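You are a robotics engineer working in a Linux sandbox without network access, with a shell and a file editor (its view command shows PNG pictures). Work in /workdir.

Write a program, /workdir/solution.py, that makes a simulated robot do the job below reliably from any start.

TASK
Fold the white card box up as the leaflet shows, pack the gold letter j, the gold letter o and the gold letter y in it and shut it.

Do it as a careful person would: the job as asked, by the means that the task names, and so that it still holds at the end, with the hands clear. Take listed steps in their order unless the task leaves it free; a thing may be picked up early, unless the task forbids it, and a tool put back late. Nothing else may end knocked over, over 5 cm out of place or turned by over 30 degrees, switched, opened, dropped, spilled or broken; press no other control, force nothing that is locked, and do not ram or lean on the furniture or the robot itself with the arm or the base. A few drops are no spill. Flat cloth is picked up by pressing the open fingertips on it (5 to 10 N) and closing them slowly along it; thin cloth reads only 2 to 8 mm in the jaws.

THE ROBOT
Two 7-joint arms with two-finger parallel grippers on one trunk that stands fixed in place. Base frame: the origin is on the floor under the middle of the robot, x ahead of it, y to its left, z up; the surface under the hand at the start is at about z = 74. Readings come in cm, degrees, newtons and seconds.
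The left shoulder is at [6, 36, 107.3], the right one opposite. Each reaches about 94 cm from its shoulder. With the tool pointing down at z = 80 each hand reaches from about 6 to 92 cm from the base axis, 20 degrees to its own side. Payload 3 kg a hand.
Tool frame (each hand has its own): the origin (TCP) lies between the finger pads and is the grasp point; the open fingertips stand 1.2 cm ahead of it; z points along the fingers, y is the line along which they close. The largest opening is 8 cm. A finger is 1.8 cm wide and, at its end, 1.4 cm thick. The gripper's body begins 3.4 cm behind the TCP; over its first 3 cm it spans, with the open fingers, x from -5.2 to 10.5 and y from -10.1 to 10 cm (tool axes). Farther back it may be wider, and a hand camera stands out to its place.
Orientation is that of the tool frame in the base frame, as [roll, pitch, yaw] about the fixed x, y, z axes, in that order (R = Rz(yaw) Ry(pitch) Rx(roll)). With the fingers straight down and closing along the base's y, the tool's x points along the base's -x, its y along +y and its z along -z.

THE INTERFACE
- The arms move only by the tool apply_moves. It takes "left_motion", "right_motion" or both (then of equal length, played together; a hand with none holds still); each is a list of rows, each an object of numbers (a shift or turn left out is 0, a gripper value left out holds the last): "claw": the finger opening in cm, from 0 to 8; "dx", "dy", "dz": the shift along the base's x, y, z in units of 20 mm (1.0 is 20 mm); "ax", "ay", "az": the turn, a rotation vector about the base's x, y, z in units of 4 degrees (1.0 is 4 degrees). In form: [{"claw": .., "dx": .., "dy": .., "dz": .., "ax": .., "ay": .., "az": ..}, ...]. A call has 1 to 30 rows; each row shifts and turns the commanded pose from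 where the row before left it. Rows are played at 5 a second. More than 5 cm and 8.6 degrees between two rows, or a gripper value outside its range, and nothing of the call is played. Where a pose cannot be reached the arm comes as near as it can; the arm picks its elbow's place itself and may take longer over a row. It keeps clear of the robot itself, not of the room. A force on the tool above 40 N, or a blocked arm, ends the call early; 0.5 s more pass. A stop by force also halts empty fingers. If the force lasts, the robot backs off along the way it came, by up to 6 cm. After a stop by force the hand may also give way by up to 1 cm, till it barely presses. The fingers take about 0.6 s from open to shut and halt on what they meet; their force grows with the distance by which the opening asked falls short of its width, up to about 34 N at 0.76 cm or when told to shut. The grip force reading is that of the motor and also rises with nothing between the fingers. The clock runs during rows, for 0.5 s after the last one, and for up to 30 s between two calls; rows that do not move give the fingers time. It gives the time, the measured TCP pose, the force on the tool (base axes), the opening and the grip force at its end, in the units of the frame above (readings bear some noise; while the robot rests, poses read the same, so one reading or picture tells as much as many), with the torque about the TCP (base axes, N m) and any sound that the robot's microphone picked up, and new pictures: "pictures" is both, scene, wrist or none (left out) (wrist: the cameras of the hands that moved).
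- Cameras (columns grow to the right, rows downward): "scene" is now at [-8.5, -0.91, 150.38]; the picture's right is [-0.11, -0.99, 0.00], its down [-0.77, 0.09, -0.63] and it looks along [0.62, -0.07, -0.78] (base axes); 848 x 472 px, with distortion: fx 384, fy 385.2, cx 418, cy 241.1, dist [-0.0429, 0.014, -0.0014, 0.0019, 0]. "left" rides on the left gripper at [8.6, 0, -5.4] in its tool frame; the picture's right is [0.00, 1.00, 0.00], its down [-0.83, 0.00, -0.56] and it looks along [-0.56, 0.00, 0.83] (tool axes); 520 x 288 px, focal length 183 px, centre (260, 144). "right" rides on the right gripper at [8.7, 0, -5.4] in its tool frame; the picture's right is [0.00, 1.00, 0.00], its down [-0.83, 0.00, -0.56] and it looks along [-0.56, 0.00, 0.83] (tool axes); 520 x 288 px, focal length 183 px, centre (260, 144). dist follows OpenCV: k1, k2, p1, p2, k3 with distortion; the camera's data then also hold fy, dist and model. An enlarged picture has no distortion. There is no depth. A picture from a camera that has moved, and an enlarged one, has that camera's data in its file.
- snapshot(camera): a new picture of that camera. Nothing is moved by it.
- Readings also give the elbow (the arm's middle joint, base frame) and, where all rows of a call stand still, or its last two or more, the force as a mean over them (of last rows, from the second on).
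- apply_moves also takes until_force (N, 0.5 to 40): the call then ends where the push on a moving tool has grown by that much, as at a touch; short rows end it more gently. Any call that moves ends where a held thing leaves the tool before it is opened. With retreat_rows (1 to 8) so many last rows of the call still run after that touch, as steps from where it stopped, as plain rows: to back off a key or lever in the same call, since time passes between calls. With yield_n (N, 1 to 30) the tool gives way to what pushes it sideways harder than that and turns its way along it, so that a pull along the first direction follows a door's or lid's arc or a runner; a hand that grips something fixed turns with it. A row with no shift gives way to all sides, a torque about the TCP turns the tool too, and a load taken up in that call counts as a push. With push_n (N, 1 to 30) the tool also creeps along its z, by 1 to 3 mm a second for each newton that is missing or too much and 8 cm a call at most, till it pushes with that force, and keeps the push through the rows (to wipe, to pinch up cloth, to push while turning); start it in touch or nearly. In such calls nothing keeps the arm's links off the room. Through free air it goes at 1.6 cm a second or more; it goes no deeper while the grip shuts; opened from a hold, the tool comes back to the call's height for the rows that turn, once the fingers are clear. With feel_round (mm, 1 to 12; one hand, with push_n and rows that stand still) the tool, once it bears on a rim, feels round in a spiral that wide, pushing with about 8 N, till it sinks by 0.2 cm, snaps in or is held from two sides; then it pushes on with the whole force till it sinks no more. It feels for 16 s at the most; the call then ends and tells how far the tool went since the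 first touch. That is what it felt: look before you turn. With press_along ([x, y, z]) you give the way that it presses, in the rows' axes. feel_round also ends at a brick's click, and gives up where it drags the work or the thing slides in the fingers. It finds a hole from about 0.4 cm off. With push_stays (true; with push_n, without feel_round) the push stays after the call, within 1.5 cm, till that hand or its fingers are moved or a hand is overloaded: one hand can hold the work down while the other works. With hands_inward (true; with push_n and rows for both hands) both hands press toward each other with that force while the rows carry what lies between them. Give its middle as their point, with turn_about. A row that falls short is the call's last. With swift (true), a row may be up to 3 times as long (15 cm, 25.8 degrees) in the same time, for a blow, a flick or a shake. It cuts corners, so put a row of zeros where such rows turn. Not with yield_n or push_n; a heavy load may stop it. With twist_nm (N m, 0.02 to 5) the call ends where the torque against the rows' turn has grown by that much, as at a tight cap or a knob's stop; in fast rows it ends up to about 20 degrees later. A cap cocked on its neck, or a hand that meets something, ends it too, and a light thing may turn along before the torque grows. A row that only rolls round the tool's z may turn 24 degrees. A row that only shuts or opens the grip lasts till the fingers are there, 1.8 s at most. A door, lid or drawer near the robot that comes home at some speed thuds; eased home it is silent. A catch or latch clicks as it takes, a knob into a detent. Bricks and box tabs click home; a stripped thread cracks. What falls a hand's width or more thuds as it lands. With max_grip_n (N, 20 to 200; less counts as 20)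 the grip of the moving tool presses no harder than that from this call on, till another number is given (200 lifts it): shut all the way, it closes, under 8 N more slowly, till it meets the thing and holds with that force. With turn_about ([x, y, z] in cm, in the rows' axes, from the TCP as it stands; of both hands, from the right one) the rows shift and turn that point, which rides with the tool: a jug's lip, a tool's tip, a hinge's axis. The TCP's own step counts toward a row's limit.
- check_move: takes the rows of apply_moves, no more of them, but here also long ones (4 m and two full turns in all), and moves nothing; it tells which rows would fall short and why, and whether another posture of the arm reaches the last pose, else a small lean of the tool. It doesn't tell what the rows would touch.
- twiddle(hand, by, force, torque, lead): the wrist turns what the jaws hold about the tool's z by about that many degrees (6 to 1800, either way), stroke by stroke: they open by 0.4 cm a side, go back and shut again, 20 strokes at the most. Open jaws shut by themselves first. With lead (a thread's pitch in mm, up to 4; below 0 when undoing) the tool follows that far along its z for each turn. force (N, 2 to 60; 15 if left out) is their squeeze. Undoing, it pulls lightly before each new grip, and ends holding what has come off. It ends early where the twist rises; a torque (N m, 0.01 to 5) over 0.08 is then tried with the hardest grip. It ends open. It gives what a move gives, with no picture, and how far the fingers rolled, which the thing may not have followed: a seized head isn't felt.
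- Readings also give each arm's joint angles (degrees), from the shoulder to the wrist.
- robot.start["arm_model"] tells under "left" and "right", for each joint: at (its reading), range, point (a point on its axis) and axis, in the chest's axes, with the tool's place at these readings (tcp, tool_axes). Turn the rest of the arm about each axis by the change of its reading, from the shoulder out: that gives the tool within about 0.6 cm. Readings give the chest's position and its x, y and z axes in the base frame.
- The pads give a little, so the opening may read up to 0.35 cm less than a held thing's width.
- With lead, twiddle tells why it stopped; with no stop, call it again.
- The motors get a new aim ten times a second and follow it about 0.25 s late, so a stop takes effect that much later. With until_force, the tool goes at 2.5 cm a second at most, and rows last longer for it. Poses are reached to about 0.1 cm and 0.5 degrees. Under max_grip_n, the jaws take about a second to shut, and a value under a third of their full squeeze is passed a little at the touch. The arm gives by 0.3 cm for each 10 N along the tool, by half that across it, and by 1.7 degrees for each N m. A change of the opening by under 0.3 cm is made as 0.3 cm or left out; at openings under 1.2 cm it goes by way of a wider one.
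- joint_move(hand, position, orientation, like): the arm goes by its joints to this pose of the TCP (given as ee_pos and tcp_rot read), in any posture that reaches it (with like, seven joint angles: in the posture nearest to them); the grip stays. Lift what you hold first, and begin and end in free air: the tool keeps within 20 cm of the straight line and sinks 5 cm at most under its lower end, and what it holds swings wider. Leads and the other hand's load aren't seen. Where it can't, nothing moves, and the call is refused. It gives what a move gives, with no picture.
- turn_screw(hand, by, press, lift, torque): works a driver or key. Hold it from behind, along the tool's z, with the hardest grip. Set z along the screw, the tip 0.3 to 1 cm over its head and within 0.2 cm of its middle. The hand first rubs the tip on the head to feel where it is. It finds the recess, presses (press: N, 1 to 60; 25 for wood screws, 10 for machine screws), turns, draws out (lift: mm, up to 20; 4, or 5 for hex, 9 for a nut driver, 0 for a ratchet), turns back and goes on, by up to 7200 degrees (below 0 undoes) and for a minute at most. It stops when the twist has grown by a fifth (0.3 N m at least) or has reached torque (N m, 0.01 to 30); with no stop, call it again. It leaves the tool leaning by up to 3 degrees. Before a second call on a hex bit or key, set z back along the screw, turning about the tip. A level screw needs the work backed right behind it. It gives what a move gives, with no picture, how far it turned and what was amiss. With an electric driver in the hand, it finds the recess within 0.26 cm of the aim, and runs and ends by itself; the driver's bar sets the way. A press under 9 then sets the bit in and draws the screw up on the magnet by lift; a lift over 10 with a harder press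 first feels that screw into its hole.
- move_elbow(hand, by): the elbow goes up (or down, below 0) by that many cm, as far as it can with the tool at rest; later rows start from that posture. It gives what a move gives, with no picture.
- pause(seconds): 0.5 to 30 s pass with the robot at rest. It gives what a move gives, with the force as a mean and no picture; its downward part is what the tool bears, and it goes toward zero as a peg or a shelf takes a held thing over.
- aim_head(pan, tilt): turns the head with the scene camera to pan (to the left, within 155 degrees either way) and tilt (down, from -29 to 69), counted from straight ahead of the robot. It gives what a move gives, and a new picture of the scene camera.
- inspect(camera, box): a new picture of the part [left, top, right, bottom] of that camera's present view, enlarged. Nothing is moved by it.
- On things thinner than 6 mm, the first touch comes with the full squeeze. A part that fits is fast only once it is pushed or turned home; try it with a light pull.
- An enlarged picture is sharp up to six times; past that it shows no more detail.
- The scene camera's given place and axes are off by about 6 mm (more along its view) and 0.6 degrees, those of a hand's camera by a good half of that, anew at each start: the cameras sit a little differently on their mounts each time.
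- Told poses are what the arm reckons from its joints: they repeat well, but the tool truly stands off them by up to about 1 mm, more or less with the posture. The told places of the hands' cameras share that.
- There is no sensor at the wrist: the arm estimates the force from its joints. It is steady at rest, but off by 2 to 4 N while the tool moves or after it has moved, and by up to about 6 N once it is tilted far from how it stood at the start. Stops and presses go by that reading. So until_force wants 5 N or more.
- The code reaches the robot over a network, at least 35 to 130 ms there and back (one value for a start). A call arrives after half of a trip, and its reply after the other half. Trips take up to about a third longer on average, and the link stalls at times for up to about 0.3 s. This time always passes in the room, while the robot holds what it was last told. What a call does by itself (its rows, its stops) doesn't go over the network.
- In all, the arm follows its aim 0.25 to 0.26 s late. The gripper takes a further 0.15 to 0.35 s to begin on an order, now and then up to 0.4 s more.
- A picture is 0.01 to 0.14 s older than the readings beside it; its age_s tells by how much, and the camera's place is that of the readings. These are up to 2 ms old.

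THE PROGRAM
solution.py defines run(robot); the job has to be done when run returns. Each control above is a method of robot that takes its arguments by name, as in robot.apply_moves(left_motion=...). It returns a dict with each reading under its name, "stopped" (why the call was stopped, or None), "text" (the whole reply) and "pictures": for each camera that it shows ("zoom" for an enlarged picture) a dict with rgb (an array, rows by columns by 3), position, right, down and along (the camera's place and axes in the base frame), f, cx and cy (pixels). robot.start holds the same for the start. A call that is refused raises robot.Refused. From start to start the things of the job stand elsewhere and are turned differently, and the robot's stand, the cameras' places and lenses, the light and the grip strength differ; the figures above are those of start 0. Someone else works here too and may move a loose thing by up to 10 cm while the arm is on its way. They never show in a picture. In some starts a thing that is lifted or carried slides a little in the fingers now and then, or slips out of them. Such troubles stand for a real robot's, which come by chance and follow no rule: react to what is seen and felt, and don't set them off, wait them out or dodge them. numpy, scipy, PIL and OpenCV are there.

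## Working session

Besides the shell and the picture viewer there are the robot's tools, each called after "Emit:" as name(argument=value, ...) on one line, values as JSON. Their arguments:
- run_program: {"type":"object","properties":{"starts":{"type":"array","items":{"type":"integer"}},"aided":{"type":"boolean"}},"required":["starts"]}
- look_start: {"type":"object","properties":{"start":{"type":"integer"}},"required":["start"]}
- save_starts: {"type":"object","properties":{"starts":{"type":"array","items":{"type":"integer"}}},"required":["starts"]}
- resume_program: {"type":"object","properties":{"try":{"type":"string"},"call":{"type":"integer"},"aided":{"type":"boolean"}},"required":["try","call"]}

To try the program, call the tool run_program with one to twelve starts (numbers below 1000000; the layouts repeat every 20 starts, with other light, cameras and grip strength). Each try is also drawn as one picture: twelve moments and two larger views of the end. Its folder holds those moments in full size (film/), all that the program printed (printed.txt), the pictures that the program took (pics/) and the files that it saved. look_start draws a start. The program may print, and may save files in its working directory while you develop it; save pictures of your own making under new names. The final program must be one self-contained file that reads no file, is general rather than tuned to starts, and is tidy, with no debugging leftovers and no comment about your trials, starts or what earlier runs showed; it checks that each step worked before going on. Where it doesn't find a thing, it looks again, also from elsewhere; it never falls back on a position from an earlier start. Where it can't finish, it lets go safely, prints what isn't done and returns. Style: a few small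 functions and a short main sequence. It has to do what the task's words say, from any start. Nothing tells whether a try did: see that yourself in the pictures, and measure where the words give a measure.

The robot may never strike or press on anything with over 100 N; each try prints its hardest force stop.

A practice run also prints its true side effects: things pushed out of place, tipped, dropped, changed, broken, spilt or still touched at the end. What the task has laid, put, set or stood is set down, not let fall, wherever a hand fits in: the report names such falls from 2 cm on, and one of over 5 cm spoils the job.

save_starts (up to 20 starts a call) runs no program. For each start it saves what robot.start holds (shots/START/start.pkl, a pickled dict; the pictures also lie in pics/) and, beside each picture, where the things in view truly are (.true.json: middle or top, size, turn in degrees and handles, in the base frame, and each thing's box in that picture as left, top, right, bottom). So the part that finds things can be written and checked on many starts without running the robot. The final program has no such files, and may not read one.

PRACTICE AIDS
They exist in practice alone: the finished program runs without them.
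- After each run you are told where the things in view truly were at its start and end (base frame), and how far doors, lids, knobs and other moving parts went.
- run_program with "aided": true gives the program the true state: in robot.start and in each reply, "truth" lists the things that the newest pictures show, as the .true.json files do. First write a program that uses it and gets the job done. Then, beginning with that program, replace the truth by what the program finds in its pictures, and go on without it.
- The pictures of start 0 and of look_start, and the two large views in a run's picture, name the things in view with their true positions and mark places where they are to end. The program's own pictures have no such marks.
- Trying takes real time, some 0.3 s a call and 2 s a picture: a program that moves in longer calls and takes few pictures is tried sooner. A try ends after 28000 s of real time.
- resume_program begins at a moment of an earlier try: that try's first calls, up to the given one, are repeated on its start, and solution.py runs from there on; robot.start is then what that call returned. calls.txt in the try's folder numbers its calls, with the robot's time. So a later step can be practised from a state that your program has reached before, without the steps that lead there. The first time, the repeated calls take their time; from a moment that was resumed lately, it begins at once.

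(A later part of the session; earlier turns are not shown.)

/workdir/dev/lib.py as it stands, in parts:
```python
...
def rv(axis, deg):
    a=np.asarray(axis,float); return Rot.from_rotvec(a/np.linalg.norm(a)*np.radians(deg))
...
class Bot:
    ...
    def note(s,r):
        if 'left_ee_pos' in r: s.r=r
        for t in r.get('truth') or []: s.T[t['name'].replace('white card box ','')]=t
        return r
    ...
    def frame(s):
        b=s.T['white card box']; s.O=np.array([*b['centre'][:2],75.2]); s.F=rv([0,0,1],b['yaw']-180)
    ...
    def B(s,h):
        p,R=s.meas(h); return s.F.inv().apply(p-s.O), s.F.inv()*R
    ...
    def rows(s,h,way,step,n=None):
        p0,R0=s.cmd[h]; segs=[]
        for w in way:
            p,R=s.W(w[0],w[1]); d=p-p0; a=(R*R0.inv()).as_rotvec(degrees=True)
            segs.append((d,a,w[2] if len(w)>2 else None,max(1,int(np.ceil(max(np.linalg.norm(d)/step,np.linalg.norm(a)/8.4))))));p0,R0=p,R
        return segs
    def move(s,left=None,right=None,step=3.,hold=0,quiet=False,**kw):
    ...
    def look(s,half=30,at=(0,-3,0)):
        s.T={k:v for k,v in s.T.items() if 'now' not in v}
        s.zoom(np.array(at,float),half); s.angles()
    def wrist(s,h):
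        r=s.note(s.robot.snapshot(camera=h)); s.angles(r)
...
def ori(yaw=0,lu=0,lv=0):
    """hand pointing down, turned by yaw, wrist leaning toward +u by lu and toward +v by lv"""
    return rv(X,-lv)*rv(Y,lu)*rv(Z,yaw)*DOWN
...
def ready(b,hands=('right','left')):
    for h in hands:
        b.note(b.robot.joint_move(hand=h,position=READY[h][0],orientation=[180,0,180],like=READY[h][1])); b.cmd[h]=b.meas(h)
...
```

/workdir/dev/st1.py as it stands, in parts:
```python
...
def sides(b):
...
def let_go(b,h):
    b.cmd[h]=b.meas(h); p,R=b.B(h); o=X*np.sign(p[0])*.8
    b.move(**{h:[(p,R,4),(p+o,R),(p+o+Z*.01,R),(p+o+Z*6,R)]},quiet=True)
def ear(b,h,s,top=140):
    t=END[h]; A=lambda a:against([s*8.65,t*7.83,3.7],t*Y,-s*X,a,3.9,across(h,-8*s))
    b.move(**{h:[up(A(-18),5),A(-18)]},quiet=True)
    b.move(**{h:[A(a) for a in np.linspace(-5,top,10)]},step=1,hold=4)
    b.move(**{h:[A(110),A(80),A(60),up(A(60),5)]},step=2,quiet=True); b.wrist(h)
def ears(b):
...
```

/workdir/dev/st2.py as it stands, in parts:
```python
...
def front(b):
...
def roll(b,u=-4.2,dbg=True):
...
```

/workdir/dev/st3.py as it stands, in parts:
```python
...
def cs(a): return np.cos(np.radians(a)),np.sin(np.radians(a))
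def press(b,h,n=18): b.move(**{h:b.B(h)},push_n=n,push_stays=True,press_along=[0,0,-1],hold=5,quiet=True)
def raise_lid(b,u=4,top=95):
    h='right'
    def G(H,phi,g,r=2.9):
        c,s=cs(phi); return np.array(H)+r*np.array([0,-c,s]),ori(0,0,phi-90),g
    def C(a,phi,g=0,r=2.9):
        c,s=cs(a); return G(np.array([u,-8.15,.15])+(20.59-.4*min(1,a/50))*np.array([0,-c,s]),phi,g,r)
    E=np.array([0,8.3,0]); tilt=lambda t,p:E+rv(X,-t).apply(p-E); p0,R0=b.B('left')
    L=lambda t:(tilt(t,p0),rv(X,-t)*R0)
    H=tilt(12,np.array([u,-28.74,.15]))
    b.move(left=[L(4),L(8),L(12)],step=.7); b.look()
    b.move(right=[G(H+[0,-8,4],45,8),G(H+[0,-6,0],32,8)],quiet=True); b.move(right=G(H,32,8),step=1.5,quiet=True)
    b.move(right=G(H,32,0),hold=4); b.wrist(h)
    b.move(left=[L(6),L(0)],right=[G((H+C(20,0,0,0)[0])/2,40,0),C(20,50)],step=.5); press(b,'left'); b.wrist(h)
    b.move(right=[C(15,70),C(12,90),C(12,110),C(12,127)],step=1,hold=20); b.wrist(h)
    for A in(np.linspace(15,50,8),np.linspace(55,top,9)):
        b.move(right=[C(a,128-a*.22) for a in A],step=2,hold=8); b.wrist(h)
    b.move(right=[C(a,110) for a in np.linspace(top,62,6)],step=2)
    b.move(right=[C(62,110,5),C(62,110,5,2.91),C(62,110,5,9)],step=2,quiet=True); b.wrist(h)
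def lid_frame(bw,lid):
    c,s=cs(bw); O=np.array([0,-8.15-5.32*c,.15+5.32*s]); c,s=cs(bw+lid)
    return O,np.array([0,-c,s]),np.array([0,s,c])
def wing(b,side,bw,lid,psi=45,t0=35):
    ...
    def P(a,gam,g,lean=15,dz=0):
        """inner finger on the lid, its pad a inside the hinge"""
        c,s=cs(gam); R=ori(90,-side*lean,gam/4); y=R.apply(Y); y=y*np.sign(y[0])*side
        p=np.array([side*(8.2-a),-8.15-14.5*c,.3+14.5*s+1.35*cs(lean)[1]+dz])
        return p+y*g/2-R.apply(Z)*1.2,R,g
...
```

```bash
cd /workdir; ls runs/050_start0 runs/050_start0/pics runs/050_start0/film; cat runs/050_start0/printed.txt; tail -20 runs/050_start0/solution.py; tail -22 runs/046_start0/solution.py; cat dev/mont.py
```

```text
runs/050_start0:
calls.txt
film
film.png
pics
printed.txt
solution.py

runs/050_start0/film:
00_238s.png
01_238s.png
02_249s.png
03_249s.png
04_249s.png
05_266s.png
06_266s.png
07_281s.png
08_281s.png
09_281s.png
10_283s.png
11_283s.png

runs/050_start0/pics:
167_left.json
167_left.png
174_scene.json
174_scene.png
175_zoom.json
175_zoom.png
179_right.json
179_right.png
182_right.json
182_right.png
186_right.json
186_right.png
188_right.json
188_right.png
190_right.json
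190_right.png
194_right.json
194_right.png
196_zoom.json
196_zoom.png
   SHORT right [-0.11 -0.17 -0.85]
l -8.6 -3.1 4.2 e 0.0 -0.1 0.0 F -2 0 -1 g0.26 
l -8.6 -2.1 6.5 e 0.0 -0.1 0.0 F -2 0 -1 g0.26 
    bw=-2 fw=90 iw=98 rbe=74 rfe=90 rs=90 wt=81 @0.1,0.1,-1 tilt12
r 3.9 -30.2 9.4 e -0.1 0.2 -0.0 F -2 3 0 g0.26 
    fw=90 iw=98 lbe=70 lid=2 lf=18 rbe=74 rfe=90 rs=90 wt=81 @0.1,0.1,-1 tilt12
l -8.6 -3.2 4.3 e 0.0 -0.1 0.1 F -3 -1 -2 g0.28 
r 3.9 -29.1 9.4 e -0.1 0.1 0.0 F -1 3 -0 g0.26 
    bw=9 fw=90 iw=98 lbe=70 lid=16 lf=24 rbe=74 rfe=90 rs=90 wt=81 @0.1,-0.2,0
r 4.0 -26.8 6.8 e 0.0 -0.3 0.1 F 2 -8 3 g0.26 
    bw=2 fw=90 iw=98 lbe=70 lid=15 lf=111 rbe=74 rfe=90 rs=90 wt=81 @0.1,-0.2,0
r 3.8 -19.5 17.8 e -0.2 0.3 -0.4 F -3 4 -8 g0.28 
    bw=12 fw=90 iw=98 lid=51 lf=52 rbe=74 rfe=90 rs=89 wt=81 @0.4,-0.5,0 tilt2
r 3.6 -5.8 22.8 e -0.4 -0.2 -0.2 F -8 -7 -15 g0.28 
    bw=16 fw=90 iw=101 lid=88 lf=-5 rbe=76 rfe=90 rs=88 wt=78 @1.0,0.1,4 tilt11
r 3.9 -16.6 20.9 e -0.1 0.0 0.2 F -4 2 -3 g0.26 3deg 
    fw=90 iw=101 lbe=70 ls=88 lid=38 rbe=74 rfe=90 rs=89 wt=78 @0.3,-0.3,-1
    fw=90 iw=101 lbe=70 ls=88 lid=38 rbe=74 rfe=90 rs=89 wt=78 @0.3,-0.3,-1
    h='right'
    def P(a,gam,g,lean=15,dz=0):
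        """inner finger on the lid, its pad a inside the hinge"""
        c,s=cs(gam); R=ori(90,-side*lean,gam/4); y=R.apply(Y); y=y*np.sign(y[0])*side
        p=np.array([side*(8.2-a),-8.15-14.5*c,.3+14.5*s+1.35*cs(lean)[1]+dz])
        return p+y*g/2-R.apply(Z)*1.2,R,g
    b.move(right=[up(P(3.8,72,8,0),8),P(3.8,72,8,0)],quiet=True)
    b.move(right=[P(3.8,a,8,15*(1-a/72),.4) for a in np.linspace(64,0,9)],step=1.5); b.wrist(h)
    b.move(right=[P(6.1,0,8,dz=.3),P(6.1,0,8,dz=-.2)],step=.5,hold=1); b.wrist(h)
    for G in((7.5,7,6.5),(6,5.5,5),(4.5,4,3.6)):
        b.move(right=[P(6.1,0,g,dz=-.2) for g in G],step=.13,hold=2); b.wrist(h)
    b.note(b.robot.pause(seconds=5)); b.wrist(h)
    b.move(right=[P(6.1,0,5,dz=.3),P(6.1,0,8,dz=.3),P(4.5,0,8,dz=.3)],step=.5,quiet=True); b.wrist(h)
    b.move(right=[P(4.5,a,8,15*(1-a/72),.4) for a in np.linspace(8,72,9)]+[up(P(4.5,72,8,0),8)],step=2,quiet=True); b.wrist(h)
def run(robot):
    b=Bot(robot); b.O=np.array([52.0,-11.8,75.2]); b.F=rv(Z,-3)
    rise(b,'left',10); let_go(b,'right')
    b.move(right=([0,-25,15],ori(15)),left=([-8.65,3,11],ori(-90,0,12)),quiet=True)
    hold_wall(b,'left',-1,-3,ori(-90,0,12))
    raise_lid(b); b.move(right=([10,-35,30],ori(60)),quiet=True); b.look()
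    R=ori(0); T=lambda v,z,g:(np.array([0,v,z]),R,g)
    C=lambda a,g=0:T(8.15+5.31*np.cos(np.radians(a)),4.3+5.31*np.sin(np.radians(a)),g)
    b.move(left=[T(17.6,8,4),T(17.6,3.4,4),T(16.6,3.4,4),T(14.8,5,4),T(12.4,5,4)],step=1,quiet=True)
    b.move(left=[T(12.4,4.3,4),C(0,1.5),C(0)],step=1,hold=3)
    b.move(left=[C(a) for a in np.linspace(10,88,8)],step=.7,hold=12); b.wrist(h)
    b.move(left=[C(75),C(60),C(52),C(52,3),up(C(52,3),.01),up(C(52,3),5)],step=1,quiet=True); b.wrist(h)
def roll(b,u=-4.2,dbg=True):
    h='left'
    def S(v,z,lean,gap):
        R=ori(0,0,lean); return np.array([u,v,z])-R.apply([0,gap/2,1.2]),R,gap
    for way in([S(19,10,28,4.8),S(19,4.6,28,4.8)],[S(14,4,38,4.8)],[S(11,3.9,40,4.8)],[S(9.4,3.9,40,4.8)],[S(8.45,3.9,40,4.8)],
       [S(8.45,3.2,30,4.5)],[S(8.45,3,20,4.2)],[S(8.45,2.8,10,3.8)],[S(8.45,2.4,3,3.2)],[S(8.45,2,0,2.4)],[S(8.4,2,0,1.5)],[S(8.35,2,0,.8)]):
        b.move(left=way,step=1,hold=2)
        if dbg: b.wrist(h)
    b.move(left=[S(9,2,0,3),S(9,2.01,0,3),S(9,8,0,3)]); b.wrist(h)
def run(robot):
    b=Bot(robot); b.O=np.array([51.8,-11.7,75.2]); b.F=rv(Z,-3); h='left'; u=-4.2
    def S(v,z,lean,gap,claw=None):
        R=ori(0,0,lean); return np.array([u,v,z])-R.apply([0,gap/2,1.2]),R,gap if claw is None else claw
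    for way in([S(8.45,1.3,0,3.2)],[S(8.4,1.3,0,2.2)],[S(8.35,1.3,0,1.8,0)],[S(8.35,1.5,4,1.6,0)],[S(8.35,1.7,8,1.4,0)],[S(8.35,1.7,12,1.2,0)],[S(8.35,1.7,0,1.0,0)]):
        b.move(left=way,step=.5,hold=4); b.wrist(h)
    b.move(left=[S(9,2,0,3),S(9,2.01,0,3),S(9,8,0,3)]); b.wrist(h)
import sys,cv2,numpy as np,glob
# mont.py run cols scale [first last | list]
run=sorted(glob.glob(f'/workdir/runs/{sys.argv[1]}*'))[0]; cols=int(sys.argv[2]); sc=float(sys.argv[3])
fs=[f for f in sorted(glob.glob(run+'/pics/*.png')) if '000_' not in f.split('/')[-1]]
if len(sys.argv)>4:
    sel=sys.argv[4]
    if sel=='film': fs=sorted(glob.glob(run+'/film/*.png'))
    elif sel[0].isalpha(): fs=[f for f in fs if sel in f.split('/')[-1]]
    else:
        ids=[]
        for t in sel.split(','):
            a=t.split('-'); ids+=list(range(int(a[0]),int(a[-1])+1))
        fs=[f for f in fs if int(f.split('/')[-1][:3]) in ids]
W,H=int(848*sc),int(475*sc); ims=[]
for f in fs:
    im=cv2.imread(f); k=min(W/im.shape[1],H/im.shape[0]); im=cv2.resize(im,None,fx=k,fy=k,interpolation=cv2.INTER_AREA)[:H,:W]
    o=np.zeros((H,W,3),'u1'); o[:im.shape[0],:im.shape[1]]=im; cv2.putText(o,f.split('/')[-1][:-4],(3,14),0,.45,(0,255,255),1); ims.append(o)
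ims+=[np.zeros((H,W,3),'u1')]*(-len(ims)%cols)
cv2.imwrite('/tmp/m.png',np.vstack([np.hstack(ims[i:i+cols]) for i in range(0,len(ims),cols)])); print(len(fs))
```

View /workdir/start0/pics/000_scene.png

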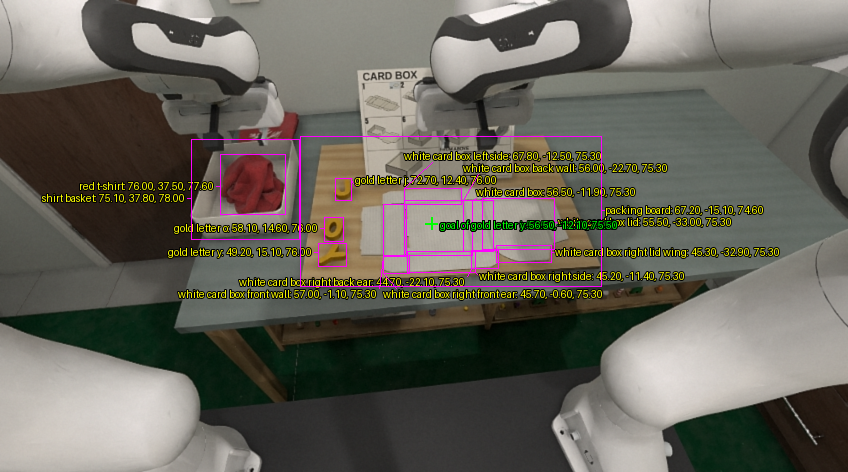

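```bash
cd /workdir; python3 dev/mont.py 050 3 0.62
```

```text
10
```

View /tmp/m.png

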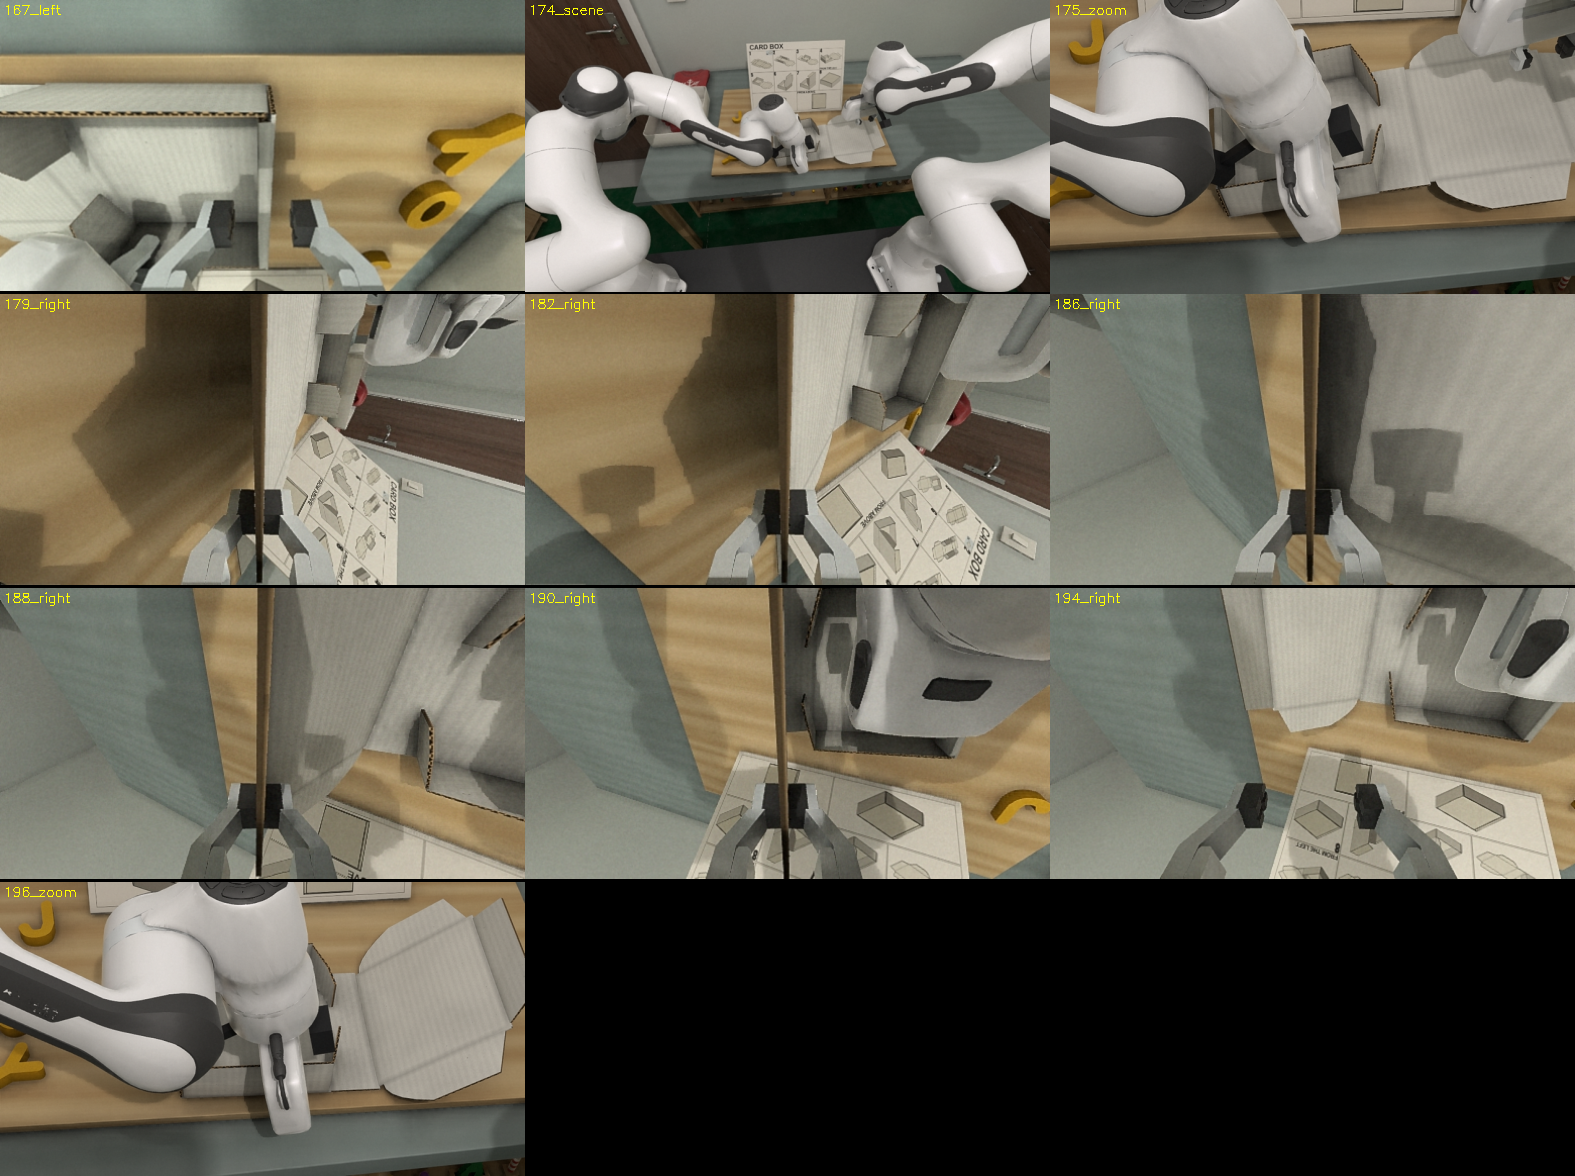

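```bash
cd /workdir; cat runs/046_start0/printed.txt; grep -n "" runs/045_start0/printed.txt | sed -n 22,75p | cut -c1-150; tail -5 runs/045_start0/solution.py
```

```text
l -4.2 6.9 2.5 e -0.0 0.1 -0.0 F -2 -3 1 g3.25 
    fw=90 iw=56 lbe=70 lfe=90 ls=90 rbe=74 rfe=90 rs=90 wt=98 @0.1,0.0,0
l -4.2 7.3 2.4 e 0.0 -0.0 -0.1 F -0 -5 -2 g2.48 
    fw=89 iw=64 lbe=70 lfe=90 ls=90 rbe=74 rfe=90 rs=90 wt=96 @0.1,0.1,-1
l -4.2 7.7 2.5 e 0.0 0.3 0.0 F -7 4 6 g0.90 
    fw=90 iw=108 lbe=70 lfe=90 ls=90 rbe=74 rfe=90 rs=88 wt=72 @0.2,-0.1,0
l -4.2 7.8 2.6 e 0.0 0.1 -0.2 F 0 0 -2 g0.93 
    fw=90 iw=109 lbe=70 lfe=90 ls=90 rbe=74 rfe=90 rs=88 wt=71 @0.1,-0.1,0
l -4.2 7.9 2.7 e 0.0 0.0 -0.3 F 2 -2 -3 g1.03 2deg 
    fw=90 iw=110 lbe=70 lfe=90 ls=90 rbe=74 rfe=90 rs=88 wt=70 @0.1,0.0,0 tilt1
l -4.2 8.0 2.8 e 0.0 -0.0 -0.2 F 0 -4 -1 g1.17 2deg 
    fw=90 iw=111 lbe=70 lfe=90 ls=91 rbe=74 rfe=90 rs=88 wt=69 @0.1,0.0,-1 tilt1
l -4.2 7.9 2.7 e 0.0 0.1 -0.2 F -4 -0 -1 g0.91 
   STOP  ['heard: click, click']
    fw=90 iw=99 lbe=70 lfe=90 ls=91 rbe=74 rfe=90 rs=89 wt=81 @0.1,0.0,0 tilt1
l -4.1 7.7 9.0 e 0.1 0.2 -0.2 F -2 0 -0 g3.01 
    fw=90 iw=98 lbe=70 lfe=90 ls=91 rbe=74 rfe=90 rs=89 wt=81 @0.1,0.0,0 tilt1
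22:    lbe=-10 lfe=-10 ls=86 rbe=-4 rfe=74 rs=90 @0.1,0.0,0
23:l -8.6 4.5 4.2 e 0.0 0.0 0.0 F -1 3 1 g0.26 
24:l -8.6 4.5 4.2 e 0.0 -0.0 0.0 F -3 4 19 g0.26 
25:   SHORT right [-0.09 -0.06 -0.61]
26:r -4.6 -6.2 4.9 e 0.1 -0.0 0.0 F -1 1 1 g0.00 
27:    lbe=-10 ls=86 rbe=74 rfe=74 rs=90 @0.1,0.1,1
28:r 8.8 -4.6 4.2 e 0.2 -0.1 0.0 F 1 0 0 g0.28 
29:r 8.9 -4.5 4.2 e 0.1 0.0 -0.0 F -3 -2 17 g0.28 
30:   SHORT left [-0.13  0.1  -0.74]
31:l 4.7 6.3 4.8 e -0.0 -0.1 0.0 F -2 1 0 g0.00 
32:    lbe=-10 lfe=73 ls=90 rbe=74 rfe=74 @0.2,0.0,1
33:l 8.8 4.4 4.2 e 0.1 -0.1 0.0 F 1 -2 -0 g0.28 
34:l 8.8 4.4 4.2 e 0.1 -0.0 -0.0 F -6 4 17 g0.26 
35:   SHORT right [-0.13 -0.02 -0.87]
36:r 4.6 -6.2 4.8 e -0.1 -0.0 -0.1 F -2 -0 0 g0.00 
37:    lbe=70 lfe=73 ls=90 rbe=74 rfe=74 @0.3,0.1,0
38:r 8.8 -4.6 4.2 e 0.2 -0.1 -0.0 F 5 2 0 g0.26 
39:r 8.9 -4.6 4.2 e 0.1 -0.0 0.0 F -2 2 18 g0.26 
40:   SHORT left [-0.03  0.03 -0.84]
41:    lbe=70 lfe=73 ls=90 rbe=74 rfe=74 @0.2,0.1,0
42:[ 51.8 -11.7  75.2] [-0. -0. -3.]
43:board 0.06 edge -0.07
44:l 1.6 15.7 6.8 e 0.1 -0.0 0.2 F -1 3 1 g0.00 
45:    iw=19 lbe=70 lfe=73 ls=90 rbe=74 rfe=74 wt=64 @0.1,-0.1,0
46:l 0.0 13.5 4.3 e 0.0 0.0 0.0 F -2 2 1 g0.26 
47:l 0.0 8.4 9.6 e 0.0 0.0 -0.0 F -2 2 -5 g0.28 
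48:    bw=1 fw=84 iw=-5 lbe=70 lfe=89 ls=91 rbe=74 rfe=88 rs=78 wt=11 @0.0,-0.1,0 tilt1
49:    fw=43 iw=3 lbe=70 lfe=87 ls=90 rbe=74 rfe=74 wt=32 @0.1,-0.1,0
50:l -4.2 17.4 6.8 e -0.0 -0.1 0.1 F -1 1 1 g4.76 
51:    fw=39 iw=3 lbe=70 lfe=86 ls=90 rbe=74 rfe=74 wt=34 @0.1,-0.1,0
52:l -4.2 12.8 6.5 e 0.0 -0.0 0.1 F -1 2 3 g4.77 
53:    fw=64 iw=5 lbe=70 lfe=88 ls=90 rbe=74 rfe=82 rs=76 wt=48 @0.1,-0.1,0
54:l -4.2 9.9 6.5 e -0.0 -0.0 0.1 F -1 2 0 g4.75 
55:    fw=85 iw=5 lbe=70 lfe=89 ls=90 rbe=74 rfe=92 rs=76 wt=46 @0.1,-0.1,0
56:l -4.2 8.3 6.5 e 0.0 -0.0 0.2 F -1 1 3 g4.79 
57:    fw=90 iw=6 lbe=70 lfe=90 ls=90 rbe=74 rfe=101 rs=78 wt=51 @0.0,-0.1,0
58:l -4.1 7.4 6.4 e 0.1 0.0 0.1 F -2 2 2 g4.75 
59:    fw=90 iw=8 lbe=70 lfe=90 ls=90 rbe=74 rfe=102 rs=81 wt=58 @0.0,-0.1,0
60:l -4.1 7.0 5.6 e 0.1 -0.1 0.2 F -2 1 6 g4.49 
61:    fw=90 iw=14 lbe=70 lfe=90 ls=90 rbe=74 rfe=101 rs=87 wt=76 @0.0,-0.1,0
62:l -4.2 6.8 5.0 e 0.0 -0.1 0.2 F -0 -1 2 g4.21 
63:    fw=90 iw=12 lbe=70 lfe=90 ls=90 rbe=74 rfe=90 rs=90 wt=95 @0.0,-0.1,0
64:l -4.2 6.7 4.6 e -0.0 -0.1 0.3 F -2 -1 5 g3.83 
65:    fw=90 iw=24 lbe=70 lfe=90 ls=90 rbe=74 rfe=90 rs=90 wt=98 @0.0,-0.1,0
66:l -4.2 6.8 3.9 e -0.0 -0.1 0.2 F -2 -1 2 g3.25 
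67:    fw=90 iw=42 lbe=70 lfe=90 ls=90 rbe=74 rfe=90 rs=90 wt=98 @0.1,0.0,0
68:   SHORT left [ 0.   -0.16  0.27]
69:l -4.2 7.1 3.5 e 0.0 -0.2 0.3 F -3 -2 4 g2.42 
70:    fw=90 iw=57 lbe=70 lfe=90 ls=90 rbe=74 rfe=90 rs=90 wt=98 @0.1,0.0,0
71:l -4.2 7.5 3.4 e -0.0 -0.2 0.2 F -1 -5 7 g2.07 
72:    fw=89 iw=65 lbe=70 lfe=90 ls=90 rbe=74 rfe=90 rs=90 wt=95 @0.1,0.1,-1
73:l -4.2 7.7 3.4 e 0.0 -0.3 0.2 F -1 -9 6 g1.88 
74:    fw=89 iw=75 lbe=70 lfe=90 ls=90 rbe=74 rfe=90 rs=90 wt=88 @0.1,0.2,-1
75:   SHORT left [ 0.08  0.19 -0.23]
        if dbg: b.wrist(h)
    b.move(left=[S(9,2,0,3),S(9,2.01,0,3),S(9,8,0,3)]); b.wrist(h)
def run(robot):
    b=Bot(robot); b.frame(); ready(b)
    sides(b); b.look(); b.frame(); ears(b); b.look(); b.frame(); print(b.O,b.F.as_rotvec(degrees=True)); front(b); roll(b); b.look()
```

```bash
cd /workdir
python3 - <<'E'
import re
s=open('dev/st1.py').read()
s=s.replace("def ear(b,h,s,top=140):","def ear(b,h,s,top=150):").replace("np.linspace(-5,top,10)]},step=1,hold=4)","np.linspace(-5,top,10)]},step=1,hold=4); b.note(b.robot.pause(seconds=4)); b.wrist(h)")
open('dev/st1.py','w').write(s)
s=open('dev/st2.py').read()
i=s.index('def roll(')
s=s[:i]+'''def roll(b,u=-4.2,dbg=True):
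    h='left'
    def S(v,z,lean,gap,claw=None):
        R=ori(0,0,lean); return np.array([u,v,z])-R.apply([0,gap/2,1.2]),R,gap if claw is None else claw
    for way in([S(19,10,28,4.8),S(19,4.6,28,4.8),S(14,4,38,4.8),S(11,3.9,40,4.8)],[S(9.4,3.9,40,4.8),S(8.45,3.9,40,4.8)],
       [S(8.45,3.2,30,4.5),S(8.45,3,20,4.2),S(8.45,2.8,10,3.8),S(8.45,2.4,5,3.2)],[S(8.45,1.3,4,3.2),S(8.4,1.3,4,2.2)],[S(8.35,1.3,4,1.6,0)],[S(8.35,1.4,-3,1,0)],[S(8.45,1.5,-10,1.1,0)]):
        b.move(left=way,step=1,hold=3)
        if dbg: b.wrist(h)
    b.move(left=[S(8.45,1.5,-10,1.1,2.5),S(8.3,3,0,.9,2.5)],hold=1); b.wrist(h)
'''
open('dev/st2.py','w').write(s)
E
cat dev/st1.py dev/st2.py dev/st3.py - <<'E' | dev/mk.sh
def run(robot):
    b=Bot(robot); b.frame(); ready(b)
    sides(b); b.look(); b.frame(); ears(b); b.look(); b.frame(); print(b.O,b.F.as_rotvec(degrees=True)); front(b); roll(b); b.look()
E
cat runs/039_start0/calls.txt | sed -n 40,45p | cut -c1-200; grep -n "inspect" runs/045_start0/calls.txt | cut -c1-100
```

```text
40 81.3 s apply_moves
41 86.7 s apply_moves
42 88.6 s apply_moves
43 88.7 s snapshot
44 91.7 s apply_moves
45 96.2 s apply_moves
48:48 102.9 s inspect
85:85 177.0 s inspect
126:126 229.6 s inspect
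```

Emit:
run_program(starts=[0], aided=true)

```text
start 0: the program ran to its end; ended at 246 s after 124 calls; force stops 0; side effects: letter box left side is still touched; picture: runs/051_start0/film.png
truly, at the start (base frame, cm): white card box middle [56.5, -11.9, 75.3], turned 177.0 degrees; gold letter j middle [72.7, 12.4, 76.0], turned -86.0 degrees; white card box inside top [56.5, -12.1, 75.5], turned 177.0 degrees; gold letter o middle [58.1, 14.6, 76.0], turned -97.0 degrees; gold letter y middle [49.2, 15.1, 76.0], turned -148.0 degrees; white card box right side middle [45.2, -11.4, 75.3], turned to -0.0 degrees (shut 90.0, open 0.0); white card box right back ear middle [44.7, -22.1, 75.3], turned to 0.0 degrees (shut 90.0, open 0.0); white card box back wall middle [56.0, -22.7, 75.3], turned to -0.0 degrees (shut 90.0, open 0.0); red t-shirt middle [76.0, 37.5, 77.6], its own corners (two of the hem, then the upper outer ends) [[75.6, 45.4, 74.5], [76.4, 38.2, 74.5], [66.2, 32.6, 74.5], [83.7, 43.0, 74.5]], the middle of its top edge [73.7, 29.1, 74.9], 20% lying open; shirt basket middle [75.1, 37.8, 78.0], turned -180.0 degrees; white card box right front ear middle [45.7, -0.6, 75.3], turned to -0.0 degrees (shut 90.0, open 0.0); white card box right lid wing middle [45.3, -32.9, 75.3], turned to 0.0 degrees (shut 90.0, open 0.0); white card box front wall middle [57.0, -1.1, 75.3], turned to -0.0 degrees (shut 90.0, open 0.0); white card box lid middle [55.5, -33.0, 75.3], turned to 0.0 degrees (shut 90.0, open 0.0); white card box left side middle [67.8, -12.5, 75.3], turned to -0.0 degrees (shut 90.0, open 0.0); packing board middle [67.2, -15.1, 74.6], turned -93.0 degrees
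truly, at the end (base frame, cm): white card box middle [52.0, -11.7, 75.3], turned 177.0 degrees; gold letter j middle [72.7, 12.4, 76.0], turned -86.0 degrees; white card box inside top [52.0, -11.9, 75.5], turned 177.0 degrees; gold letter o middle [58.1, 14.5, 76.0], turned -97.0 degrees; gold letter y middle [49.2, 15.1, 76.0], turned -148.0 degrees; white card box right front ear middle [46.7, -3.6, 78.1], turned to 89.6 degrees (shut 90.0, open 0.0); white card box left side middle [60.6, -12.2, 78.0], turned to 90.4 degrees (shut 90.0, open 0.0); white card box inner wall middle [52.4, -4.3, 78.2], turned to 100.0 degrees (shut 90.0, open 0.0); white card box wall top middle [52.4, -3.9, 80.7], turned to 79.1 degrees (shut 90.0, open 0.0); white card box front wall middle [52.5, -3.6, 78.0], turned to 89.6 degrees (shut 90.0, open 0.0); white card box left back ear middle [57.3, -20.1, 78.0], turned to 85.1 degrees (shut 90.0, open 0.0); packing board middle [67.2, -15.1, 74.6], turned -93.0 degrees; white card box right side middle [43.3, -11.3, 78.0], turned to 88.8 degrees (shut 90.0, open 0.0); white card box left front ear middle [58.1, -4.2, 78.0], turned to 89.6 degrees (shut 90.0, open 0.0); white card box back wall middle [51.4, -22.5, 75.4], turned to 0.2 degrees (shut 90.0, open 0.0); white card box right back ear middle [45.8, -19.3, 78.1], turned to 89.3 degrees (shut 90.0, open 0.0)
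truly, parts that move: white card box right side turns from 90 (shut) to 0 (open) degrees: -0 at the start, -1.4 to 143.9 on the way, 88.8 at the end; white card box right back ear turns from 90 (shut) to 0 (open) degrees: 0 at the start, -17.1 to 153.5 on the way, 89.3 at the end; white card box back wall turns from 90 (shut) to 0 (open) degrees: -0 at the start, -0.2 to 1.1 on the way, 0.2 at the end; white card box right front ear turns from 90 (shut) to 0 (open) degrees: -0 at the start, -16.8 to 151.2 on the way, 89.6 at the end; white card box right lid wing turns from 90 (shut) to 0 (open) degrees: 0 at the start, 0 to 0 on the way, 0 at the end; white card box front wall turns from 90 (shut) to 0 (open) degrees: -0 at the start, -0.1 to 90.5 on the way, 89.6 at the end; white card box lid turns from 90 (shut) to 0 (open) degrees: 0 at the start, -0.2 to 0 on the way, -0 at the end; white card box left side turns from 90 (shut) to 0 (open) degrees: -0 at the start, -0 to 145.8 on the way, 90.4 at the end
0.0 F -6 7 16 g0.28 
   SHORT right [-0.08 -0.09 -0.58]
r -5.0 -5.6 4.8 e 0.0 -0.0 -0.1 F -0 1 1 g0.00 
    lbe=-8 ls=85 rbe=154 rfe=88 rs=90 @0.2,0.0,1
    lbe=-8 ls=85 rbe=90 rfe=88 rs=90 @0.2,0.0,1
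r 8.8 -4.6 4.1 e 0.2 -0.1 -0.1 F 3 -0 1 g0.28 
r 8.9 -4.6 4.1 e 0.1 0.0 0.0 F -4 -2 18 g0.26 
   SHORT left [ 0.01  0.05 -0.67]
l 5.1 5.7 4.8 e 0.0 -0.0 -0.0 F -3 -0 -1 g0.00 
    lbe=-8 lfe=148 ls=90 rbe=90 rfe=88 rs=85 @0.2,0.0,0
    lbe=-8 lfe=86 ls=90 rbe=90 rfe=88 @0.2,0.0,0
l 8.8 4.5 4.2 e 0.1 -0.0 -0.0 F -0 -0 1 g0.28 
l 8.8 4.5 4.2 e 0.1 -0.0 0.0 F -7 4 18 g0.28 
   SHORT right [-0.2  -0.14 -0.82]
r 5.1 -5.5 4.8 e 0.1 0.1 -0.0 F -1 1 -0 g0.00 
    lbe=147 lfe=86 ls=89 rbe=90 rfe=88 rs=85 @0.3,0.0,0
    lbe=85 lfe=86 ls=90 rbe=90 rfe=88 @0.3,0.0,0
r 8.9 -4.4 4.2 e 0.3 0.1 0.0 F 4 4 1 g0.26 
r 9.0 -4.5 4.2 e 0.1 -0.0 -0.0 F -5 -0 18 g0.26 
   SHORT left [-0.03  0.11 -0.87]
    lbe=85 lfe=86 ls=89 rbe=89 rfe=88 @0.3,0.0,0
[ 51.8 -11.8  75.2] [-0. -0. -3.]
board 0.11 edge -0.08
l 1.6 15.6 7.0 e 0.1 -0.1 0.4 F -3 3 10 g0.00 
    iw=20 lbe=85 lfe=86 ls=90 rbe=89 rfe=88 wt=64 @0.1,-0.1,0
l -0.0 13.5 4.3 e -0.0 0.0 -0.0 F -1 1 0 g0.26 
l 0.0 8.4 9.5 e 0.0 0.1 -0.1 F 1 2 -7 g0.28 
    bw=1 fw=84 iw=-4 lbe=85 lfe=89 ls=91 rbe=89 rfe=89 rs=85 wt=10 @0.0,-0.1,1 tilt1
    fw=44 iw=4 lbe=85 lfe=87 ls=90 rbe=89 rfe=88 wt=29 @0.1,0.0,0
l -4.2 10.1 6.8 e 0.0 0.2 0.5 F -3 9 15 g4.77 
    fw=55 iw=11 lbe=85 lfe=88 ls=90 rbe=89 rfe=88 rs=85 wt=78 @0.2,0.0,0
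l -4.1 7.3 6.5 e 0.1 -0.0 0.1 F -2 2 4 g4.79 
    fw=88 iw=8 lbe=85 lfe=90 ls=90 rbe=89 rfe=92 rs=85 wt=63 @0.2,-0.1,0
l -4.1 6.7 4.0 e 0.1 -0.2 0.3 F -1 -0 1 g3.21 
   STOP stopped in row 9 (left hand): the held thing left the tool; the comman []
    fw=90 iw=40 lbe=85 lfe=90 ls=90 rbe=89 rfe=92 rs=90 wt=98 @0.2,-0.1,0
l -4.2 7.4 2.6 e -0.0 0.0 -0.0 F -0 -2 2 g2.35 
    fw=89 iw=64 lbe=85 lfe=90 ls=90 rbe=89 rfe=90 rs=90 wt=96 @0.2,0.1,0
l -4.2 7.6 2.6 e -0.0 -0.0 0.1 F -1 -2 5 g1.91 
    fw=89 iw=80 lbe=85 lfe=90 ls=90 rbe=89 rfe=90 rs=90 wt=85 @0.2,0.1,0
l -4.2 8.0 2.8 e -0.0 0.2 0.2 F -2 3 7 g0.91 
    fw=90 iw=110 lbe=85 lfe=90 ls=90 rbe=89 rfe=90 rs=88 wt=70 @0.2,0.1,0
l -4.2 7.9 2.7 e -0.0 0.2 0.1 F -3 3 6 g1.11 
   STOP  ['heard: click, click']
    fw=90 iw=101 lbe=85 lfe=90 ls=90 rbe=89 rfe=90 rs=89 wt=79 @0.2,0.1,0
l -4.3 7.9 4.2 e -0.1 0.0 0.0 F -1 -0 -1 g2.48 
    fw=90 iw=100 lbe=85 lfe=90 ls=90 rbe=89 rfe=90 rs=89 wt=79 @0.2,0.1,0
    fw=90 iw=100 lbe=85 lfe=90 ls=90 rbe=89 rfe=90 rs=89 wt=79 @0.2,0.1,0
```

```bash
cd /workdir
python3 - <<'E'
s=open('dev/st3.py').read()
i=s.index('def raise_lid('); j=s.index('def lid_frame(')
s=s[:i]+'''def hold_front(b):
    R=ori(0,-12); P=lambda z,g:(np.array([-4.2,7.85,z]),R,g)
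    b.move(left=P(4.2,3),quiet=True); b.move(left=P(4.2,0),hold=4,step=.3)
def on_flap(H,phi,g,r=2.9):
    c,s=cs(phi); return np.array(H)+r*np.array([0,-c,s]),ori(0,0,phi-90),g
def chain(a,phi,g=0,r=2.9,u=5):
    c,s=cs(a); return on_flap(np.array([u,-8.15,.15])+(20.59-.25*min(1,a/30))*np.array([0,-c,s]),phi,g,r)
def raise_lid(b,top=98):
    h='right'; G=on_flap; C=chain
    E=np.array([0,8.3,0]); tilt=lambda t,p:E+rv(X,-t).apply(p-E); p0,R0=b.B('left')
    L=lambda t:(tilt(t,p0),rv(X,-t)*R0)
    H=tilt(12,np.array([5,-28.74,.15]))
    b.move(left=[L(4),L(8),L(12)],step=.7)
    b.move(right=[G(H+[0,-8,4],45,8),G(H+[0,-6,0],32,8)],quiet=True); b.wrist(h); b.move(right=G(H,32,8),step=1.5,quiet=True)
    b.move(right=G(H,32,0),hold=4); b.wrist(h)
    b.move(left=[L(6),L(0)],right=[G((H+C(20,0,0,0)[0])/2,34,0),C(20,36)],step=.5); press(b,'left'); b.wrist(h)
    for A in(np.linspace(25,50,5),np.linspace(55,top,9)):
        b.move(right=[C(a,min(a+12,90)) for a in A],step=2,hold=12); b.wrist(h)
    b.move(right=[C(a,min(a+12,90)) for a in np.linspace(top,58,6)],step=2)
    b.move(right=[C(58,70,6),C(58,70,6,2.91),C(58,70,6,9)],step=2,quiet=True); b.wrist(h)
'''+s[j:]
open('dev/st3.py','w').write(s)
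E
cat dev/st1.py dev/st2.py dev/st3.py - <<'E' | dev/mk.sh
def run(robot):
    b=Bot(robot); b.O=np.array([52.0,-11.7,75.2]); b.F=rv(Z,-3)
    let_go(b,'right'); b.move(right=([3,-25,15],ori(15)),quiet=True)
    hold_front(b); raise_lid(b); b.move(right=([10,-35,30],ori(60)),quiet=True); b.look()
E
```

```text
(no output)
```

Emit:
resume_program(try="051_start0", call=124, aided=true)

```text
start 0: the program ran to its end; ended at 284 s after 23 calls; force stops 0; side effects: letter box front is still touched; letter box inner is still touched; picture: runs/052_start0/film.png
truly, at the start (base frame, cm): white card box middle [56.5, -11.9, 75.3], turned 177.0 degrees; gold letter j middle [72.7, 12.4, 76.0], turned -86.0 degrees; white card box inside top [56.5, -12.1, 75.5], turned 177.0 degrees; gold letter o middle [58.1, 14.6, 76.0], turned -97.0 degrees; gold letter y middle [49.2, 15.1, 76.0], turned -148.0 degrees; white card box right side middle [45.2, -11.4, 75.3], turned to -0.0 degrees (shut 90.0, open 0.0); white card box right back ear middle [44.7, -22.1, 75.3], turned to 0.0 degrees (shut 90.0, open 0.0); white card box back wall middle [56.0, -22.7, 75.3], turned to -0.0 degrees (shut 90.0, open 0.0); red t-shirt middle [76.0, 37.5, 77.6], its own corners (two of the hem, then the upper outer ends) [[75.6, 45.4, 74.5], [76.4, 38.2, 74.5], [66.2, 32.6, 74.5], [83.7, 43.0, 74.5]], the middle of its top edge [73.7, 29.1, 74.9], 20% lying open; shirt basket middle [75.1, 37.8, 78.0], turned -180.0 degrees; white card box right front ear middle [45.7, -0.6, 75.3], turned to -0.0 degrees (shut 90.0, open 0.0); white card box right lid wing middle [45.3, -32.9, 75.3], turned to 0.0 degrees (shut 90.0, open 0.0); white card box front wall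 middle [57.0, -1.1, 75.3], turned to -0.0 degrees (shut 90.0, open 0.0); white card box lid middle [55.5, -33.0, 75.3], turned to 0.0 degrees (shut 90.0, open 0.0); white card box left side middle [67.8, -12.5, 75.3], turned to -0.0 degrees (shut 90.0, open 0.0); packing board middle [67.2, -15.1, 74.6], turned -93.0 degrees
truly, at the end (base frame, cm): white card box middle [52.3, -11.8, 75.3], turned 177.0 degrees; gold letter j middle [72.7, 12.4, 76.0], turned -86.0 degrees; white card box inside top [52.3, -12.0, 75.5], turned 177.0 degrees; gold letter o middle [58.1, 14.5, 76.0], turned -97.0 degrees; gold letter y middle [49.2, 15.1, 76.0], turned -148.0 degrees; white card box right front ear middle [46.9, -3.7, 78.1], turned to 89.6 degrees (shut 90.0, open 0.0); white card box inner wall middle [52.6, -4.3, 78.2], turned to 100.7 degrees (shut 90.0, open 0.0); white card box front wall middle [52.7, -3.7, 78.0], turned to 90.0 degrees (shut 90.0, open 0.0); white card box wall top middle [52.6, -4.0, 80.7], turned to 79.7 degrees (shut 90.0, open 0.0); white card box right side middle [43.6, -11.4, 78.0], turned to 88.8 degrees (shut 90.0, open 0.0); white card box left front ear middle [58.3, -4.2, 78.0], turned to 89.6 degrees (shut 90.0, open 0.0); white card box left side middle [60.9, -12.2, 78.0], turned to 90.1 degrees (shut 90.0, open 0.0); white card box right back ear middle [46.2, -19.4, 78.1], turned to 89.3 degrees (shut 90.0, open 0.0); white card box left back ear middle [57.6, -20.1, 78.0], turned to 86.0 degrees (shut 90.0, open 0.0); white card box back wall middle [51.8, -22.2, 76.8], turned to 34.0 degrees (shut 90.0, open 0.0); white card box lid flap middle [51.1, -37.4, 89.9], turned to 1.1 degrees (shut 90.0, open 0.0)
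truly, parts that move: white card box right side turns from 90 (shut) to 0 (open) degrees: -0 at the start, -1.4 to 143.9 on the way, 88.8 at the end; white card box right back ear turns from 90 (shut) to 0 (open) degrees: 0 at the start, -17.1 to 153.5 on the way, 89.3 at the end; white card box back wall turns from 90 (shut) to 0 (open) degrees: -0 at the start, -0.2 to 34 on the way, 34 at the end; white card box right front ear turns from 90 (shut) to 0 (open) degrees: -0 at the start, -16.8 to 151.2 on the way, 89.6 at the end; white card box right lid wing turns from 90 (shut) to 0 (open) degrees: 0 at the start, 0 to 0 on the way, 0 at the end; white card box front wall turns from 90 (shut) to 0 (open) degrees: -0 at the start, -0.1 to 90.5 on the way, 90 at the end; white card box lid turns from 90 (shut) to 0 (open) degrees: 0 at the start, -0.9 to 21.2 on the way, 7.4 at the end; white card box left side turns from 90 (shut) to 0 (open) degrees: -0 at the start, -0 to 145.8 on the way, 90.1 at the end
   SHORT right [-0.19 -0.11 -0.86]
l -4.2 7.9 4.2 e 0.0 0.0 -0.0 F -2 -0 -2 g0.92 
l -4.1 8.7 4.1 e 0.1 -0.1 -0.1 F -2 -0 -1 g0.93 
    fw=90 iw=101 lfe=90 ls=90 lid=-1 rbe=89 rfe=90 rs=89 wt=79 @0.2,0.3,0 tilt11
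r 4.9 -30.3 9.4 e -0.1 0.1 -0.0 F -2 4 0 g0.26 
    fw=90 iw=101 lfe=90 ls=90 lid=2 lf=18 rbe=89 rfe=90 rs=89 wt=79 @0.2,0.2,0 tilt11
l -4.1 7.9 4.1 e 0.1 0.0 -0.0 F -3 1 2 g0.92 
r 5.0 -29.7 8.9 e -0.0 0.0 0.0 F -2 0 1 g0.28 
    fw=90 iw=101 lfe=90 ls=90 lid=12 lf=12 rbe=89 rfe=90 rs=89 wt=79 @0.2,0.0,0
r 4.9 -22.5 18.3 e -0.1 0.1 0.0 F -0 0 0 g0.28 
    fw=90 iw=101 lfe=90 ls=90 lid=21 lf=7 rbe=89 rfe=90 rs=89 wt=80 @0.2,0.0,0
r 4.9 -5.3 23.2 e -0.1 0.0 0.0 F -2 -0 1 g0.28 
    fw=90 iw=101 lfe=90 ls=90 lid=16 lf=-11 rbe=89 rfe=90 rs=89 wt=80 @0.3,-0.1,1
r 4.9 -19.9 20.3 e -0.1 0.1 0.2 F -1 1 2 g0.28 
    fw=90 iw=101 lfe=90 ls=90 lid=7 lf=1 rbe=89 rfe=90 rs=89 wt=80 @0.3,-0.1,0
    bw=34 fw=90 iw=101 lbe=86 lfe=90 ls=90 lf=1 rbe=89 rfe=90 rs=89 wt=80 @0.3,-0.1,0
```

```bash
cd /workdir; tail -3 runs/052_start0/calls.txt
cat dev/st1.py dev/st2.py dev/st3.py - <<'E' | dev/mk.sh
def run(robot):
    b=Bot(robot); b.O=np.array([52.3,-11.8,75.2]); b.F=rv(Z,-3)
    wing(b,1,34,7); b.look()
    wing(b,-1,34,7); b.move(right=([10,-35,30],ori(60)),quiet=True); b.look()
E
```

```text
145 284.0 s apply_moves
146 284.1 s snapshot
147 284.1 s inspect
```

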